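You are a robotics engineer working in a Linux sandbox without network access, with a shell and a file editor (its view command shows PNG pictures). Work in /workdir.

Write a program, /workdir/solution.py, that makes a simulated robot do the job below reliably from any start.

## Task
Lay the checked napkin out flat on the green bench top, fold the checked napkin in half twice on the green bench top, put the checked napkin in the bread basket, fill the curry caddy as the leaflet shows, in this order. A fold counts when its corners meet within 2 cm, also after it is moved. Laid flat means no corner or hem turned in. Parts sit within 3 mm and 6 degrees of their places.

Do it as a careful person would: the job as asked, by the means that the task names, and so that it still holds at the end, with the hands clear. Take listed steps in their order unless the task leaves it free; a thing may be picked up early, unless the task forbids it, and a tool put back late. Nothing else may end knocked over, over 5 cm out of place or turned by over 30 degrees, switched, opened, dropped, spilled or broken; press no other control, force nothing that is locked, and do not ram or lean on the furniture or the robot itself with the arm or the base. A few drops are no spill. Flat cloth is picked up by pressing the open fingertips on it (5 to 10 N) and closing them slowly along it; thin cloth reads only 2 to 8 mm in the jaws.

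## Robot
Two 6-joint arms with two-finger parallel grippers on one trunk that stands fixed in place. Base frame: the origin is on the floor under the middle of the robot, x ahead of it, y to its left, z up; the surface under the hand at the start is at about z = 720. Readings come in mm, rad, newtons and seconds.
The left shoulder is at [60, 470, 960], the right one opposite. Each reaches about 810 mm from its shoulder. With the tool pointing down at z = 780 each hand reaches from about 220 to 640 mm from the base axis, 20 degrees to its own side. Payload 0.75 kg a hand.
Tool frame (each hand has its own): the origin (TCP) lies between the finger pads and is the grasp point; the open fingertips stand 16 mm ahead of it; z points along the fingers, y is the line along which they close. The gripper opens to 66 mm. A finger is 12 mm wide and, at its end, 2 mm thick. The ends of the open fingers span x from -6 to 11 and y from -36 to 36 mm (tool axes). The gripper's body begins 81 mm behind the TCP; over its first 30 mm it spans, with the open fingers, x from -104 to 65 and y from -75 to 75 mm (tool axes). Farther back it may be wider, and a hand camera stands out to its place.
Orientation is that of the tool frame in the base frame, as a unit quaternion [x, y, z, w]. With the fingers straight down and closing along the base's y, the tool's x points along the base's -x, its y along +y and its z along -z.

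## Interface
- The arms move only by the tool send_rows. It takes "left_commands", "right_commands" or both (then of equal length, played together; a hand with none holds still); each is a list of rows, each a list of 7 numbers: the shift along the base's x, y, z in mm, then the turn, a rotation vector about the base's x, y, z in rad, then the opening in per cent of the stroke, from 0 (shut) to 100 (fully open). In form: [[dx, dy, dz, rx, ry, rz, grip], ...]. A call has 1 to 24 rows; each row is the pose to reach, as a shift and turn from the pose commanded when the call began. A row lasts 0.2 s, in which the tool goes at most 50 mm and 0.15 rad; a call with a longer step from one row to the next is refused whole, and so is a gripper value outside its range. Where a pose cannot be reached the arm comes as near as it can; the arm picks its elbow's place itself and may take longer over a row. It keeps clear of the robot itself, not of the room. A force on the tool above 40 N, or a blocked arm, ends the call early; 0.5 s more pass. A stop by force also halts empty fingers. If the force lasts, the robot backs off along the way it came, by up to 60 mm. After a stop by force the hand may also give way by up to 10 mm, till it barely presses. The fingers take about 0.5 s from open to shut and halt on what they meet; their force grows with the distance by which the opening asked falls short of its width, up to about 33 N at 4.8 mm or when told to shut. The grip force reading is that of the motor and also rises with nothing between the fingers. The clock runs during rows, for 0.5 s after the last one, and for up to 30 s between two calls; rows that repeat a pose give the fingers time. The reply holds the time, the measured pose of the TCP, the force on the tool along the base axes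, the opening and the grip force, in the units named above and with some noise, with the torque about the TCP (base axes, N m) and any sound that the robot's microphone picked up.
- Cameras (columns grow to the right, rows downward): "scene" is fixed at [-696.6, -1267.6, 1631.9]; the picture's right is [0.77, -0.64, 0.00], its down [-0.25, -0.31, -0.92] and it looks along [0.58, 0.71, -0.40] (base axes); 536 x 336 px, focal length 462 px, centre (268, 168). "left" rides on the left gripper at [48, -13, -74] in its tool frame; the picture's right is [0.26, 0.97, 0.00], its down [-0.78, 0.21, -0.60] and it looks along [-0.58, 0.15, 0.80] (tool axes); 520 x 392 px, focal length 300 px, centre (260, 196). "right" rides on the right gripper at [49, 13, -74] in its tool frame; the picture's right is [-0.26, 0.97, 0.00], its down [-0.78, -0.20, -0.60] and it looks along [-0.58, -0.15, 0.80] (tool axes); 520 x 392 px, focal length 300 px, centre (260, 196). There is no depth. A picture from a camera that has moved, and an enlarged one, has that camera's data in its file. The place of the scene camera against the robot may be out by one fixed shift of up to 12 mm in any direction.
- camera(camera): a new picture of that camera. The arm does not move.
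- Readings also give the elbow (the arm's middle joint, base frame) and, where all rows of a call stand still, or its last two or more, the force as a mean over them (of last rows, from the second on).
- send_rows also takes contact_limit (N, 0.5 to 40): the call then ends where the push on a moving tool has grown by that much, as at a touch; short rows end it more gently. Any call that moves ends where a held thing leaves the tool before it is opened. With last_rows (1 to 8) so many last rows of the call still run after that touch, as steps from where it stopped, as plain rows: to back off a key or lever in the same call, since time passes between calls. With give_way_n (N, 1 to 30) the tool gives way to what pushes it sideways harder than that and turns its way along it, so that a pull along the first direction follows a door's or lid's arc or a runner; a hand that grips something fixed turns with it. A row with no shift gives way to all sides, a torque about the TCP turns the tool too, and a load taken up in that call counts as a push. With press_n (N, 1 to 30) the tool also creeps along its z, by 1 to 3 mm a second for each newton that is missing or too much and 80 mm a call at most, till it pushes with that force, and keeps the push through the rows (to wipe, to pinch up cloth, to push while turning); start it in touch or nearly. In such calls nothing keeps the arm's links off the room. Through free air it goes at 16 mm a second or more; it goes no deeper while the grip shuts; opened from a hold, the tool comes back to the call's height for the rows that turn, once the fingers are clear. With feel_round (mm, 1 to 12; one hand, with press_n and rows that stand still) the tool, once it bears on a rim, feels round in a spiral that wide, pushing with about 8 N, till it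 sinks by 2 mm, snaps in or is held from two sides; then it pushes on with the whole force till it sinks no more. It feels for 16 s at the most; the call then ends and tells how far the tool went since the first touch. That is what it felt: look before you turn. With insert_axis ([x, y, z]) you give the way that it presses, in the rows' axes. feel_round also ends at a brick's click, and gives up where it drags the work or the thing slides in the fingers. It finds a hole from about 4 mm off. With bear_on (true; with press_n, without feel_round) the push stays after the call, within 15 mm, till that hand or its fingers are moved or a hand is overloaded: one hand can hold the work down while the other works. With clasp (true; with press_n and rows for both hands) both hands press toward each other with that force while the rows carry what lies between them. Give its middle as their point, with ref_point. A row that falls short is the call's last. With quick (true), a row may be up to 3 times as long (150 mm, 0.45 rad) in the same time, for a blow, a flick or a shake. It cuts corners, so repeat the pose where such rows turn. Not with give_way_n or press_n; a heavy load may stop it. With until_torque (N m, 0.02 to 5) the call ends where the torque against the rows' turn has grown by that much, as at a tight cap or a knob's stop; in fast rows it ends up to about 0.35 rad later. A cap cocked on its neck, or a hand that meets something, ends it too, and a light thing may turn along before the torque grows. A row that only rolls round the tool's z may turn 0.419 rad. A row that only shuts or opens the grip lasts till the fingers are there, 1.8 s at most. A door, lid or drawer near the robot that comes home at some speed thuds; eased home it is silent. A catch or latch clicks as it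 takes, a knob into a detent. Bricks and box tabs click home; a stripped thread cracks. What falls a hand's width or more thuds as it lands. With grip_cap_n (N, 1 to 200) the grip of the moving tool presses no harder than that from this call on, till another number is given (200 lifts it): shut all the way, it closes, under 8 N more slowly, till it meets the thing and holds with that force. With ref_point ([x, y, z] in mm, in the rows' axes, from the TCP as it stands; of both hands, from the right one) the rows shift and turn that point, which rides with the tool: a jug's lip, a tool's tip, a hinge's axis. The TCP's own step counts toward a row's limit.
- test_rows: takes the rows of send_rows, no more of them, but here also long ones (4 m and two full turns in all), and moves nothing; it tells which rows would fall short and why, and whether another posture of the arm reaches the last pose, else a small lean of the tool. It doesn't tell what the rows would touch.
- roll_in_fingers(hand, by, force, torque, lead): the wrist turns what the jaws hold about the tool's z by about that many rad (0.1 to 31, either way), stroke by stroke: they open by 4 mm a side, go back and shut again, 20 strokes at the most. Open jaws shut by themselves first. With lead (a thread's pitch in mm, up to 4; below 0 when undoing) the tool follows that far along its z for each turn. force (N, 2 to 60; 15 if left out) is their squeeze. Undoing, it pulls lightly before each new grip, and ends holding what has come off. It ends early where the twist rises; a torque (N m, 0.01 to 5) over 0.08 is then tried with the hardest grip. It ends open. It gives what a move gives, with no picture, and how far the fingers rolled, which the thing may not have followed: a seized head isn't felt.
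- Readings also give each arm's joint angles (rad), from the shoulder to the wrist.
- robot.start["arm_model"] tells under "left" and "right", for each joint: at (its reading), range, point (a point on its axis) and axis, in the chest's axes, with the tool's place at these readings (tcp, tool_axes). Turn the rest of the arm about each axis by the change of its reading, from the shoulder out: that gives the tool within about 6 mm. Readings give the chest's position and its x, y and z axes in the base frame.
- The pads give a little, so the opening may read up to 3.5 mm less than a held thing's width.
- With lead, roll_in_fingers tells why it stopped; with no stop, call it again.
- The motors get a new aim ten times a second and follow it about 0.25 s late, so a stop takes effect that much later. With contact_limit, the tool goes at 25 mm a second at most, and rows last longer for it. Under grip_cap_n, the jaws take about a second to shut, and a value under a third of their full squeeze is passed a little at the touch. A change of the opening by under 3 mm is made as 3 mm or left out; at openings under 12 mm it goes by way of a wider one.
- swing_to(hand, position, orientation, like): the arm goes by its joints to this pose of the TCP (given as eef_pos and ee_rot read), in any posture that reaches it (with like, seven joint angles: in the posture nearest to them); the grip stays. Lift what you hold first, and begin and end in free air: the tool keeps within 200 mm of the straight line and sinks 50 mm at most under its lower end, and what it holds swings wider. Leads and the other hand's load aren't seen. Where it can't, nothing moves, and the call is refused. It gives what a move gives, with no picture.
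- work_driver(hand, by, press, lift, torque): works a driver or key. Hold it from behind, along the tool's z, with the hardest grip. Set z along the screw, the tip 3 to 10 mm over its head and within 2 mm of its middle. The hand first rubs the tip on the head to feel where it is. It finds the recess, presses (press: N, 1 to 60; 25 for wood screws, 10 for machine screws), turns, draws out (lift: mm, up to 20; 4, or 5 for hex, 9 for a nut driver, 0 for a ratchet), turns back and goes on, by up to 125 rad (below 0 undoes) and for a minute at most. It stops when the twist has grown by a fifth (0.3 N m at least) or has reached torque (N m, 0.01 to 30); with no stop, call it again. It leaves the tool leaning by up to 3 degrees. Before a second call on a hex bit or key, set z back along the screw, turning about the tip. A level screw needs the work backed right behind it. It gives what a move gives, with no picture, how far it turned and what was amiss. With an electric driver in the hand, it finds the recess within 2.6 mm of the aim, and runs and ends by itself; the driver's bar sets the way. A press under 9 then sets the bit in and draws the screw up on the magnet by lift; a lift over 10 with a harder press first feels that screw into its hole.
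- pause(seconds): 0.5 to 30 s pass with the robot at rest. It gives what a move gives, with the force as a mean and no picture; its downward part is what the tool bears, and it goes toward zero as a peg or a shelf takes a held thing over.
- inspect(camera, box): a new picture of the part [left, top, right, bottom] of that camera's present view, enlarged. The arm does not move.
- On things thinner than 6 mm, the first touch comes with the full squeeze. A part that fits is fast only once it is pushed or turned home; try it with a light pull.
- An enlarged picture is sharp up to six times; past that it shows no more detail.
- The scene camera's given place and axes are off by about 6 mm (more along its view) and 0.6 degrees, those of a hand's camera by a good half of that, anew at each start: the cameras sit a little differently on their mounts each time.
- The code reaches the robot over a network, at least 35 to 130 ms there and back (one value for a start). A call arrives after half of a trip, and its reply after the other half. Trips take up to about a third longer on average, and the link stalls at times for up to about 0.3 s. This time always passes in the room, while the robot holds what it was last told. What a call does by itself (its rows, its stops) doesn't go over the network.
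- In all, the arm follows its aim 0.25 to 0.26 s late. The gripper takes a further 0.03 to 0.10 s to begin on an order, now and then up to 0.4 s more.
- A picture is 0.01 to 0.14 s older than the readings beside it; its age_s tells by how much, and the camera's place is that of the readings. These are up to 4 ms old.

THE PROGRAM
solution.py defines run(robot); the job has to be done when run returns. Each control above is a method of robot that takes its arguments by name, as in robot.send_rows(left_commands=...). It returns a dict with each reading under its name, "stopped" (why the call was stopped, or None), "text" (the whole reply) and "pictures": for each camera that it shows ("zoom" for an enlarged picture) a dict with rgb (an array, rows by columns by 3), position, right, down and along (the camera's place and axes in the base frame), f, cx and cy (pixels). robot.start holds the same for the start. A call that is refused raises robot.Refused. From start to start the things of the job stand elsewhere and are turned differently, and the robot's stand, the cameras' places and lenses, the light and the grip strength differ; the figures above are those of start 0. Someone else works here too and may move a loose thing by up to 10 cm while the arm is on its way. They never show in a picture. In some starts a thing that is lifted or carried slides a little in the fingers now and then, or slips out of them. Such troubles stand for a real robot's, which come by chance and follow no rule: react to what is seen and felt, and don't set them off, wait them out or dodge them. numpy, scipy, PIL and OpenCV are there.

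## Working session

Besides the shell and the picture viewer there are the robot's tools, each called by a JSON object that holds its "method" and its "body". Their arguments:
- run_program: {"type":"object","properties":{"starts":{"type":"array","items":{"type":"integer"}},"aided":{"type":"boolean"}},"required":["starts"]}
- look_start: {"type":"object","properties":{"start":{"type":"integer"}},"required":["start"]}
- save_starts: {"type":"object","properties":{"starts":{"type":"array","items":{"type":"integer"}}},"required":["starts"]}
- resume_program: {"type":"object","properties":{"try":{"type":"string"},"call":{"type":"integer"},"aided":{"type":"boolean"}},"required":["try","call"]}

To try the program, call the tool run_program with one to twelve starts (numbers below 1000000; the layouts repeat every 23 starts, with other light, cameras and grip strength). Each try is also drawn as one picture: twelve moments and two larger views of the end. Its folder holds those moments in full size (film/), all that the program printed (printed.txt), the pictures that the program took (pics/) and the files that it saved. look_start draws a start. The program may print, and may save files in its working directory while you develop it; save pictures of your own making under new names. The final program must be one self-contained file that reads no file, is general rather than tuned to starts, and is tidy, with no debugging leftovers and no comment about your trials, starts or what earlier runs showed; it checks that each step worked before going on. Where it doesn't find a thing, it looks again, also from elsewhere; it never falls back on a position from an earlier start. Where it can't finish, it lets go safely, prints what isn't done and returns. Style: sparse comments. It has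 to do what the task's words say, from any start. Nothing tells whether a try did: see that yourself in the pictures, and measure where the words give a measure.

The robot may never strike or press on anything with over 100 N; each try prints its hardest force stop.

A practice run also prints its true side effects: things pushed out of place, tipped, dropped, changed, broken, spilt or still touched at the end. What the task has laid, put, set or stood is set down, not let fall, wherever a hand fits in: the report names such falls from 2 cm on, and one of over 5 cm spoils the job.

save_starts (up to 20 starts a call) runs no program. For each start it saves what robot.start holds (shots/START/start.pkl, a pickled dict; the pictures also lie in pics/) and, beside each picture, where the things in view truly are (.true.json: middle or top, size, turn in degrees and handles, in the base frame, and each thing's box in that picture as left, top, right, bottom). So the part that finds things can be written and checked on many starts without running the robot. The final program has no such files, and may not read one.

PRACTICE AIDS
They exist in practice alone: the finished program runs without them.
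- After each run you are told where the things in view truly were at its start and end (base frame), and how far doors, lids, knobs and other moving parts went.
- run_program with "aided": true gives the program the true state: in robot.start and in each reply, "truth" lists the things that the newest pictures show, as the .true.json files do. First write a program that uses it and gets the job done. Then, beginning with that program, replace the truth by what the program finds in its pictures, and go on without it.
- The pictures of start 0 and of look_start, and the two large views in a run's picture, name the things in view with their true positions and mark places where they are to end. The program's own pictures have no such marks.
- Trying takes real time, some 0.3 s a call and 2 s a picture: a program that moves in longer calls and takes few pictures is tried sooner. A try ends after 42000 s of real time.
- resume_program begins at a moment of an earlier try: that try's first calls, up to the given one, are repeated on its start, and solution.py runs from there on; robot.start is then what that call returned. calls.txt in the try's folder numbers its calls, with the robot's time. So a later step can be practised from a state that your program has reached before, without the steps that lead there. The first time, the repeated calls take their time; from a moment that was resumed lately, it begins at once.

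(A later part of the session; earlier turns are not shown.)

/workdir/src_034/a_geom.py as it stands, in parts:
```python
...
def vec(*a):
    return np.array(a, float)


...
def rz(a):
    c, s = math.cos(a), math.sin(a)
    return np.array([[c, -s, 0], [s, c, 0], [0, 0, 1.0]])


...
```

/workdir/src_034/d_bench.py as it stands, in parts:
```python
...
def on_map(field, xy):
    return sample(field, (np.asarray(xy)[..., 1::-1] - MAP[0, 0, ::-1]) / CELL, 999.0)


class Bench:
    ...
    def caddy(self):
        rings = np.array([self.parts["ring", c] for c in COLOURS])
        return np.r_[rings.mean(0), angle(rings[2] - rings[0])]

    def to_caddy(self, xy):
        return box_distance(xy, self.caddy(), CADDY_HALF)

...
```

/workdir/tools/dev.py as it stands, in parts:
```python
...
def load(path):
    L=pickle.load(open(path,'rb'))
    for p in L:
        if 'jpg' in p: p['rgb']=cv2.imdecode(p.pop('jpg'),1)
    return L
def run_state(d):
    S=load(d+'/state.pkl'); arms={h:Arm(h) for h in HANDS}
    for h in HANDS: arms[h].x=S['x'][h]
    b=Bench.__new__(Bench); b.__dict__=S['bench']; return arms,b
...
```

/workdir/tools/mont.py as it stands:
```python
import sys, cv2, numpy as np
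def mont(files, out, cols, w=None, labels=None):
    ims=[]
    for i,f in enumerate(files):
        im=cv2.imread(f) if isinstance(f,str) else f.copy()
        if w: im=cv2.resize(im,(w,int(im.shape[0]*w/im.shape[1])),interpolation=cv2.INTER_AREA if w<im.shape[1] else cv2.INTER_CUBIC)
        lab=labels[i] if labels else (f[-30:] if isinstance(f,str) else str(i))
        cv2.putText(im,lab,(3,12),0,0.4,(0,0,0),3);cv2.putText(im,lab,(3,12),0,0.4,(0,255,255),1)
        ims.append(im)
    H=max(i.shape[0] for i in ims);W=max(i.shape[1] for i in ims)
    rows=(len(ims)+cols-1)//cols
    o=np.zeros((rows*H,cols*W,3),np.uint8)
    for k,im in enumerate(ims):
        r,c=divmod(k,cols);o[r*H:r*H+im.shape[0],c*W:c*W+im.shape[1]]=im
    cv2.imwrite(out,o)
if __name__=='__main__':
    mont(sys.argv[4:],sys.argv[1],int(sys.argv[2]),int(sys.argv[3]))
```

```bash
cd /workdir; grep -n -B7 SLIPPED runs/034_start12/log.txt | cut -c1-230 | head -30; cat > /tmp/a.py <<'E'
import sys; sys.path.insert(0,'/workdir/tools')
from dev import *
seen={}
for d in sorted(glob.glob('/workdir/runs/0[23][0-9]_start*/state.pkl')):
    s=int(d.split('start')[1].split('/')[0])%23
    try:
        a,b=run_state(os.path.dirname(d)); b.work; seen[s]=b
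    except Exception as e: pass
def rect(p,h):
    u=np.linspace(-1,1,21); r=np.array([q for t in u for q in ((t,1),(1,t),(t,-1),(-1,t))])*h
    return p[:2]+r@rz(p[2])[:2,:2].T
for s,b in sorted(seen.items()):
    print(s,'front',b.front,'work',b.work,'caddy',b.caddy(),'basket',b.basket,'| half→caddy',*['%.0f'%b.to_caddy(rect(vec(*p),(85,168))).min() for p in ((390,55,.45),(400,70,.45),(400,75,.3))],'leaflet %.0f'%on_map(b.to_leaflet,rect(vec(400,70,.45),(85,168))).min())
E
python3 /tmp/a.py
```

```text
127-NAP look #247 [[389, -98, 2], [330, -131, 1], [249, 170, 2], [280, 208, 10]] 0.5 top 20.0 sides [67, 311, 49, 324] diag 302 342
128-     seen [[238, 211], [318, -128], [487, -78], [415, 244]] box [185.3 348.4] lengths [176.7 179.4 330.  348.4] bite 33.8 D [49, 67, 302, 311, 324, 342]
129-STATE flat False open 0.5 near False
130-    touch l [318.4 202.5   3.9] F[0.6 0.2 8.2] o59.9 r [360.  -80.1   4.2] F[ 0.2  0.6 12.8] o59.6
131-     spots {left:([318.4 205.6] 0.09) right:([355.8 -81. ] 0.38)} leans {left:-0.00 right:-0.00} floor {left:2.85 right:3.28}
132-    up l [315.9 205.1  40.9] F[-0.2  0.2 -2.6] o2.0 r [359.5 -85.   37.9] F[ 1.3  1.9 -2.8] o0.0
133-NAP up #256 [[359, -106, 2], [301, -133, 1], [261, 196, 1], [302, 214, 27]] 0.48 top 56.0 sides [63, 331, 51, 325] diag 317 347
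134:SLIPPED
--
137-NAP look #263 [[359, -105, 2], [301, -133, 1], [240, 186, 1], [280, 215, 4]] 0.5 top 23.0 sides [64, 324, 49, 329] diag 314 348
138-     seen [[229, 215], [291, -129], [461, -88], [396, 250]] box [181.9 354. ] lengths [170.5 174.8 344.4 349.9] bite 25.7 D [49, 64, 314, 324, 329, 348]
139-STATE flat False open 0.5 near False
140-    touch l [282.  174.6   4.1] F[ 0.6 -0.8  6.3] o60.1 r [335.3 -86.5   4. ] F[ 0.4  1.4 10.3] o60.3
141-     spots {left:([281.  178.1] -0.10) right:([331.8 -93. ] 0.33)} leans {left:-0.00 right:-0.00} floor {left:3.18 right:3.27}
142-    up l [280.4 175.6  41.8] F[-1.5 -0.4 -3. ] o1.7 r [331.  -91.2  38.1] F[ 0.6 -0.3 -2.9] o0.0
143-NAP up #272 [[310, -110, 2], [269, -133, 1], [224, 190, 5], [290, 196, 79]] 0.51 top 79.0 sides [47, 326, 99, 316] diag 312 338
144:SLIPPED
--
148-     seen [[213, 224], [261, -128], [431, -98], [387, 245]] box [179.1 355.8] lengths [172.7 174.9 346.1 355.5] bite 26.6 D [37, 46, 311, 325, 332, 350]
149-STATE flat False open 0.52 near False
150-    touch l [263.4 180.6   4.1] F[ 0.3 -0.2  4.5] o59.6 r [309.8 -92.4   4. ] F[ 1.4  2.7 12. ] o60.3
151-   ! call 287 t=428.1 pinch ['stopped in row 4 (right hand): the held thing left the tool; the commanded pose is now the measured one']
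152-     spots {left:([261.9 183. ] -0.08) right:([304.9 -98.6] 0.24)} leans {left:-0.00 right:-0.00} floor {left:3.35 right:3.57}
153-    up l [262.9 180.8  44.1] F[ 1.3 -0.9  0. ] o2.4 r [307.6 -97.8  39.1] F[ 0.1  2.1 -0.9] o0.0
154-NAP up #289 [[284, -104, 4], [248, -126, 1], [258, 191, 24], [259, 213, 75]] 0.46 top 76.0 sides [42, 317, 55, 325] diag 296 347
155:SLIPPED
0 front 160.0 work [395. -45.] caddy [384.6  421.34  -1.63] basket [ 424.12 -370.94    1.56] | half→caddy 67 52 51 leaflet 93
1 front 248.0 work [420.  20.] caddy [530.97 382.53  -1.43] basket [ 425.03 -309.07    0.01] | half→caddy 115 99 76 leaflet 146
2 front 200.0 work [395.  20.] caddy [513.07 511.95  -0.02] basket [ 489.4  -312.79    1.53] | half→caddy 234 218 215 leaflet 231
3 front 200.0 work [395.  20.] caddy [516.1  396.02   2.77] basket [ 372.61 -126.35    1.83] | half→caddy 149 131 119 leaflet 199
4 front 248.0 work [420.  20.] caddy [542.1  391.47   1.96] basket [ 377.23 -123.51    1.8 ] | half→caddy 153 138 114 leaflet 200
5 front 164.0 work [395.  20.] caddy [393.77 373.21  -1.59] basket [ 415.6  -307.65   -0.01] | half→caddy 20 5 3 leaflet 98
6 front 200.0 work [395.  20.] caddy [494.52 434.48   1.77] basket [ 441.14 -310.07    1.58] | half→caddy 114 97 75 leaflet 157
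7 front 200.0 work [395. -55.] caddy [574.14 264.91   1.36] basket [ 371.15 -130.48    0.24] | half→caddy 74 59 50 leaflet 208
8 front 252.0 work [425.  20.] caddy [574.75 322.17   0.4 ] basket [ 391.06 -307.09   -0.02] | half→caddy 86 70 46 leaflet 251
9 front 256.0 work [425.  20.] caddy [490.26 382.06  -1.57] basket [ 533.69 -324.27   -0.04] | half→caddy 66 51 24 leaflet 191
10 front 244.0 work [415.  10.] caddy [499.61 329.72  -1.6 ] basket [ 516.5  -317.19    0.01] | half→caddy 49 34 15 leaflet 133
11 front 188.0 work [395.   0.] caddy [551.94 322.33   1.05] basket [ 439.36 -332.63    0.02] | half→caddy 65 49 27 leaflet 209
12 front 196.0 work [395.  20.] caddy [524.37 403.78  -1.36] basket [ 386.39 -313.01    0.01] | half→caddy 125 109 84 leaflet 184
13 front 248.0 work [420.  20.] caddy [583.69 461.59   0.47] basket [ 509.59 -307.14    1.53] | half→caddy 173 155 137 leaflet 246
14 front 196.0 work [395.  20.] caddy [506.9  415.11  -0.78] basket [ 434.59 -308.02   -0.01] | half→caddy 164 146 125 leaflet 189
15 front 252.0 work [425.  20.] caddy [576.72 435.61   2.05] basket [ 395.19 -311.47   -0.02] | half→caddy 213 197 171 leaflet 224
16 front 252.0 work [425.  20.] caddy [555.2  447.8    1.21] basket [ 387.15 -307.08   -0.02] | half→caddy 144 126 109 leaflet 201
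17 front 244.0 work [415.  20.] caddy [489.54 394.19   1.83] basket [ 425.65 -309.12   -0.02] | half→caddy 95 79 53 leaflet 174
18 front 248.0 work [420.  20.] caddy [580.27 486.26   2.36] basket [ 410.75 -308.55   -0.  ] | half→caddy 266 248 227 leaflet 295
19 front 244.0 work [415.  20.] caddy [559.5  334.77  -2.5 ] basket [ 465.57 -309.73    1.45] | half→caddy 78 61 37 leaflet 256
20 front 192.0 work [395.  20.] caddy [532.5  439.21   0.89] basket [ 446.49 -310.54   -0.01] | half→caddy 130 112 92 leaflet 209
21 front 244.0 work [415.  20.] caddy [475.21 463.67  -1.57] basket [ 402.4  -313.81    0.02] | half→caddy 119 101 93 leaflet 184
22 front 244.0 work [415.  15.] caddy [604.86 335.03   1.11] basket [ 426.74 -315.69    1.61] | half→caddy 120 105 84 leaflet 239
```

```bash
cd /workdir; cat > /tmp/a.py <<'E'
import pickle,glob,re,numpy as np
for d in sorted(glob.glob('runs/034_start*')):
    T=pickle.load(open(d+'/times.pkl','rb')); log=open(d+'/log.txt').read()
    sp=[(int(a),int(b),w) for a,b,w in re.findall(r'^ spread #(\d+)-(\d+) t=\d+ \(_ (-?1)',log,re.M)]
    out=[]
    for a,b,w in sp:
        c=[t for t in T if a<t[0]<=b and t[2].endswith('fling') and t[1]=='send_rows']
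        if len(c)>1: out.append(f'{w}:{c[-1][3]:.2f}')
    print(d[-7:],*out)
T=pickle.load(open('runs/034_start17/times.pkl','rb'))
for t in T:
    if 95<t[0]<128: print(t[0],t[1],t[2],'%.2f'%t[3],'%.0f'%t[4])
E
python3 /tmp/a.py; cat tools/chain.py | head -80
```

```text
start12 -1:2.10 1:2.20 -1:2.10 1:2.10 -1:2.20 1:2.20 1:2.10
start13 1:2.00 -1:2.40 1:2.20 -1:2.10 1:2.10 1:2.00 -1:2.30 -1:2.10
start14 -1:2.20 1:2.20 -1:2.20 -1:2.30 1:2.00 -1:2.30 -1:2.10 -1:2.10 1:2.00
start15 -1:2.10 1:2.30 -1:2.10 1:2.10 -1:2.30 1:2.10 -1:2.20
start16 -1:2.40 1:2.10 -1:2.10 1:2.10 -1:2.10 1:2.20 -1:2.10 -1:2.10
start17 -1:2.10 1:2.10 -1:2.30 1:2.10 -1:2.20 1:2.20
start18 -1:2.10 1:2.00 -1:2.20 1:2.20 -1:2.10 -1:2.10 -1:2.10 -1:2.20
start19 -1:2.00 1:2.20 -1:2.00 1:2.20 -1:2.10 1:2.10
start20 -1:2.20 -1:2.20 -1:2.60 -1:2.30 1:2.20 -1:2.10
start21 1:2.10
start22 1:2.10 -1:2.00 1:2.20 -1:2.20 1:2.10 -1:2.10 -1:2.10 -1:2.00
_start5 -1:2.10 1:2.10 -1:2.10 -1:2.00 -1:2.20 -1:2.20 1:2.10 -1:2.10 1:2.10
96 pause spread.fling 2.10 22
97 send_rows spread.fling 2.10 34
98 camera spread.fling 0.00 3
99 send_rows spread 2.70 36
100 send_rows spread.press 1.80 26
101 send_rows spread 1.90 22
102 send_rows spread 1.40 13
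103 send_rows look 2.50 8
104 send_rows look 1.50 5
105 camera look 0.00 1
106 inspect look 0.00 3
107 send_rows pinch 3.40 9
108 send_rows pinch 1.60 5
109 send_rows pinch 1.50 5
110 send_rows pinch 1.20 7
111 send_rows pinch.press 1.80 20
112 send_rows pinch 7.80 105
113 send_rows pinch 1.50 21
114 camera pinch 0.00 2
115 camera pinch 0.00 2
116 send_rows spread 2.80 34
117 send_rows spread.stretch 0.80 11
118 inspect spread.stretch 0.00 2
119 send_rows spread.fling 1.40 15
120 pause spread.fling 2.10 23
121 send_rows spread.fling 2.30 30
122 camera spread.fling 0.00 3
123 send_rows spread 3.00 38
124 send_rows spread.press 1.80 27
125 send_rows spread 1.80 26
126 send_rows spread 1.50 16
127 send_rows look 2.40 8
# 2D chain: x = outward (trailing) direction. rows: (B,R,2) incl. start pose
import numpy as np
def sim(rows,L,n,lag,c=1.45,kq=0.,mu=.3,T=None,dt=.0005,record=False):
    B,R,_=rows.shape; l=(L/n)[None]; T=T or (R-1)*.2+.55
    X=np.repeat(rows[None,:,0,0],n+1,0).astype(float); Z=rows[None,:,0,1]-l*np.arange(n+1)[:,None]; U=np.zeros_like(X); W=np.zeros_like(X)
    f1=rows[:,0].astype(float).copy(); f2=f1.copy(); first=np.full(B,np.nan); first2=first.copy(); worst=np.full(B,9.); tt=first.copy(); rec=[]; far=np.full(B,-1e9)
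    w=np.ones((n+1,1)); w[0]=0; w[-1]=2
    for k in range(int(T/dt)):
        t=k*dt/.2; i=min(int(t),R-2); s=min(t-i,1); cmd=rows[:,i]*(1-s)+rows[:,i+1]*s
        f1+=(cmd-f1)*(dt/lag)[:,None]; f2+=(f1-f2)*(dt/lag)[:,None]
        if np.any(kq):
            tx,tz=np.gradient(X,axis=0),np.gradient(Z,axis=0); d=np.sqrt(tx*tx+tz*tz)+1e-6; nx,nz=-tz/d,tx/d; vn=U*nx+W*nz; f=kq*1e-3*abs(vn)*vn*dt; U=U-f*nx; W=W-f*nz
        U*=1-c*dt; W=W*(1-c*dt)-9810*dt; x=X+U*dt; z=Z+W*dt; x[0]=f2[:,0]; z[0]=f2[:,1]
        for o in (0,1):
            a,b=slice(o,n,2),slice(o+1,n+1,2); dx=x[b]-x[a]; dz=z[b]-z[a]; d=np.sqrt(dx*dx+dz*dz); e=(d-l)/d/(w[a]+w[b]); dx*=e; dz*=e
            x[a]+=dx*w[a]; z[a]+=dz*w[a]; x[b]-=dx*w[b]; z[b]-=dz*w[b]
        pen=np.maximum(-z,0); z+=pen; x-=np.clip(x-X,-mu*pen,mu*pen)
        U=(x-X)/dt; W=(z-Z)/dt; X,Z=x,z
        if k%4==0:
            ang=np.arctan2(X[-1]-X[-2],Z[-2]-Z[-1]); hit=np.isnan(first)&(Z.min(0)<.01); first[hit]=ang[hit]; first2[hit]=np.arctan2(X[-1]-X[-4],Z[-4]-Z[-1])[hit]; tt[hit]=k*dt; far=np.maximum(far,X.max(0)); dx=X[-1]-X[0]; worst=np.where(np.isnan(first),worst,np.minimum(worst,(dx+Z[0]-L)-.22*np.minimum(dx,Z[0])))
        if record and k%int(.05/dt)==0: rec.append((X.copy(),Z.copy()))
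    back=np.maximum(X[:-1]-X[1:],0).sum(0)
    return dict(first=first,first3=first2,t=tt,tip=X[-1],hand=f2,back=back,worst=worst,far=far,rec=rec,slack=L-(np.hypot(X[-1]-X[0],Z[0])))
def draw(r,j,path,x0=150):
    import cv2
    im=np.full((400,700,3),255,np.uint8); cv2.line(im,(0,380),(700,380),(0,128,0))
    for k,(X,Z) in enumerate(r['rec']):
        col=tuple(int(v) for v in cv2.applyColorMap(np.uint8([[k*255//len(r['rec'])]]),cv2.COLORMAP_JET)[0,0])
        cv2.polylines(im,[np.c_[X[:,j]-x0,380-Z[:,j]].astype(np.int32)],False,col,1,cv2.LINE_AA)
    return im
```

```bash
cd /workdir; MIN=0.7 W=165 N=9 python3 tools/ov.py 034 '12,15,17,18,19,22' && python3 -c "
import cv2;print(cv2.imread('/workdir/view/a.png').shape)"
```

```text
(990, 1485, 3)
```

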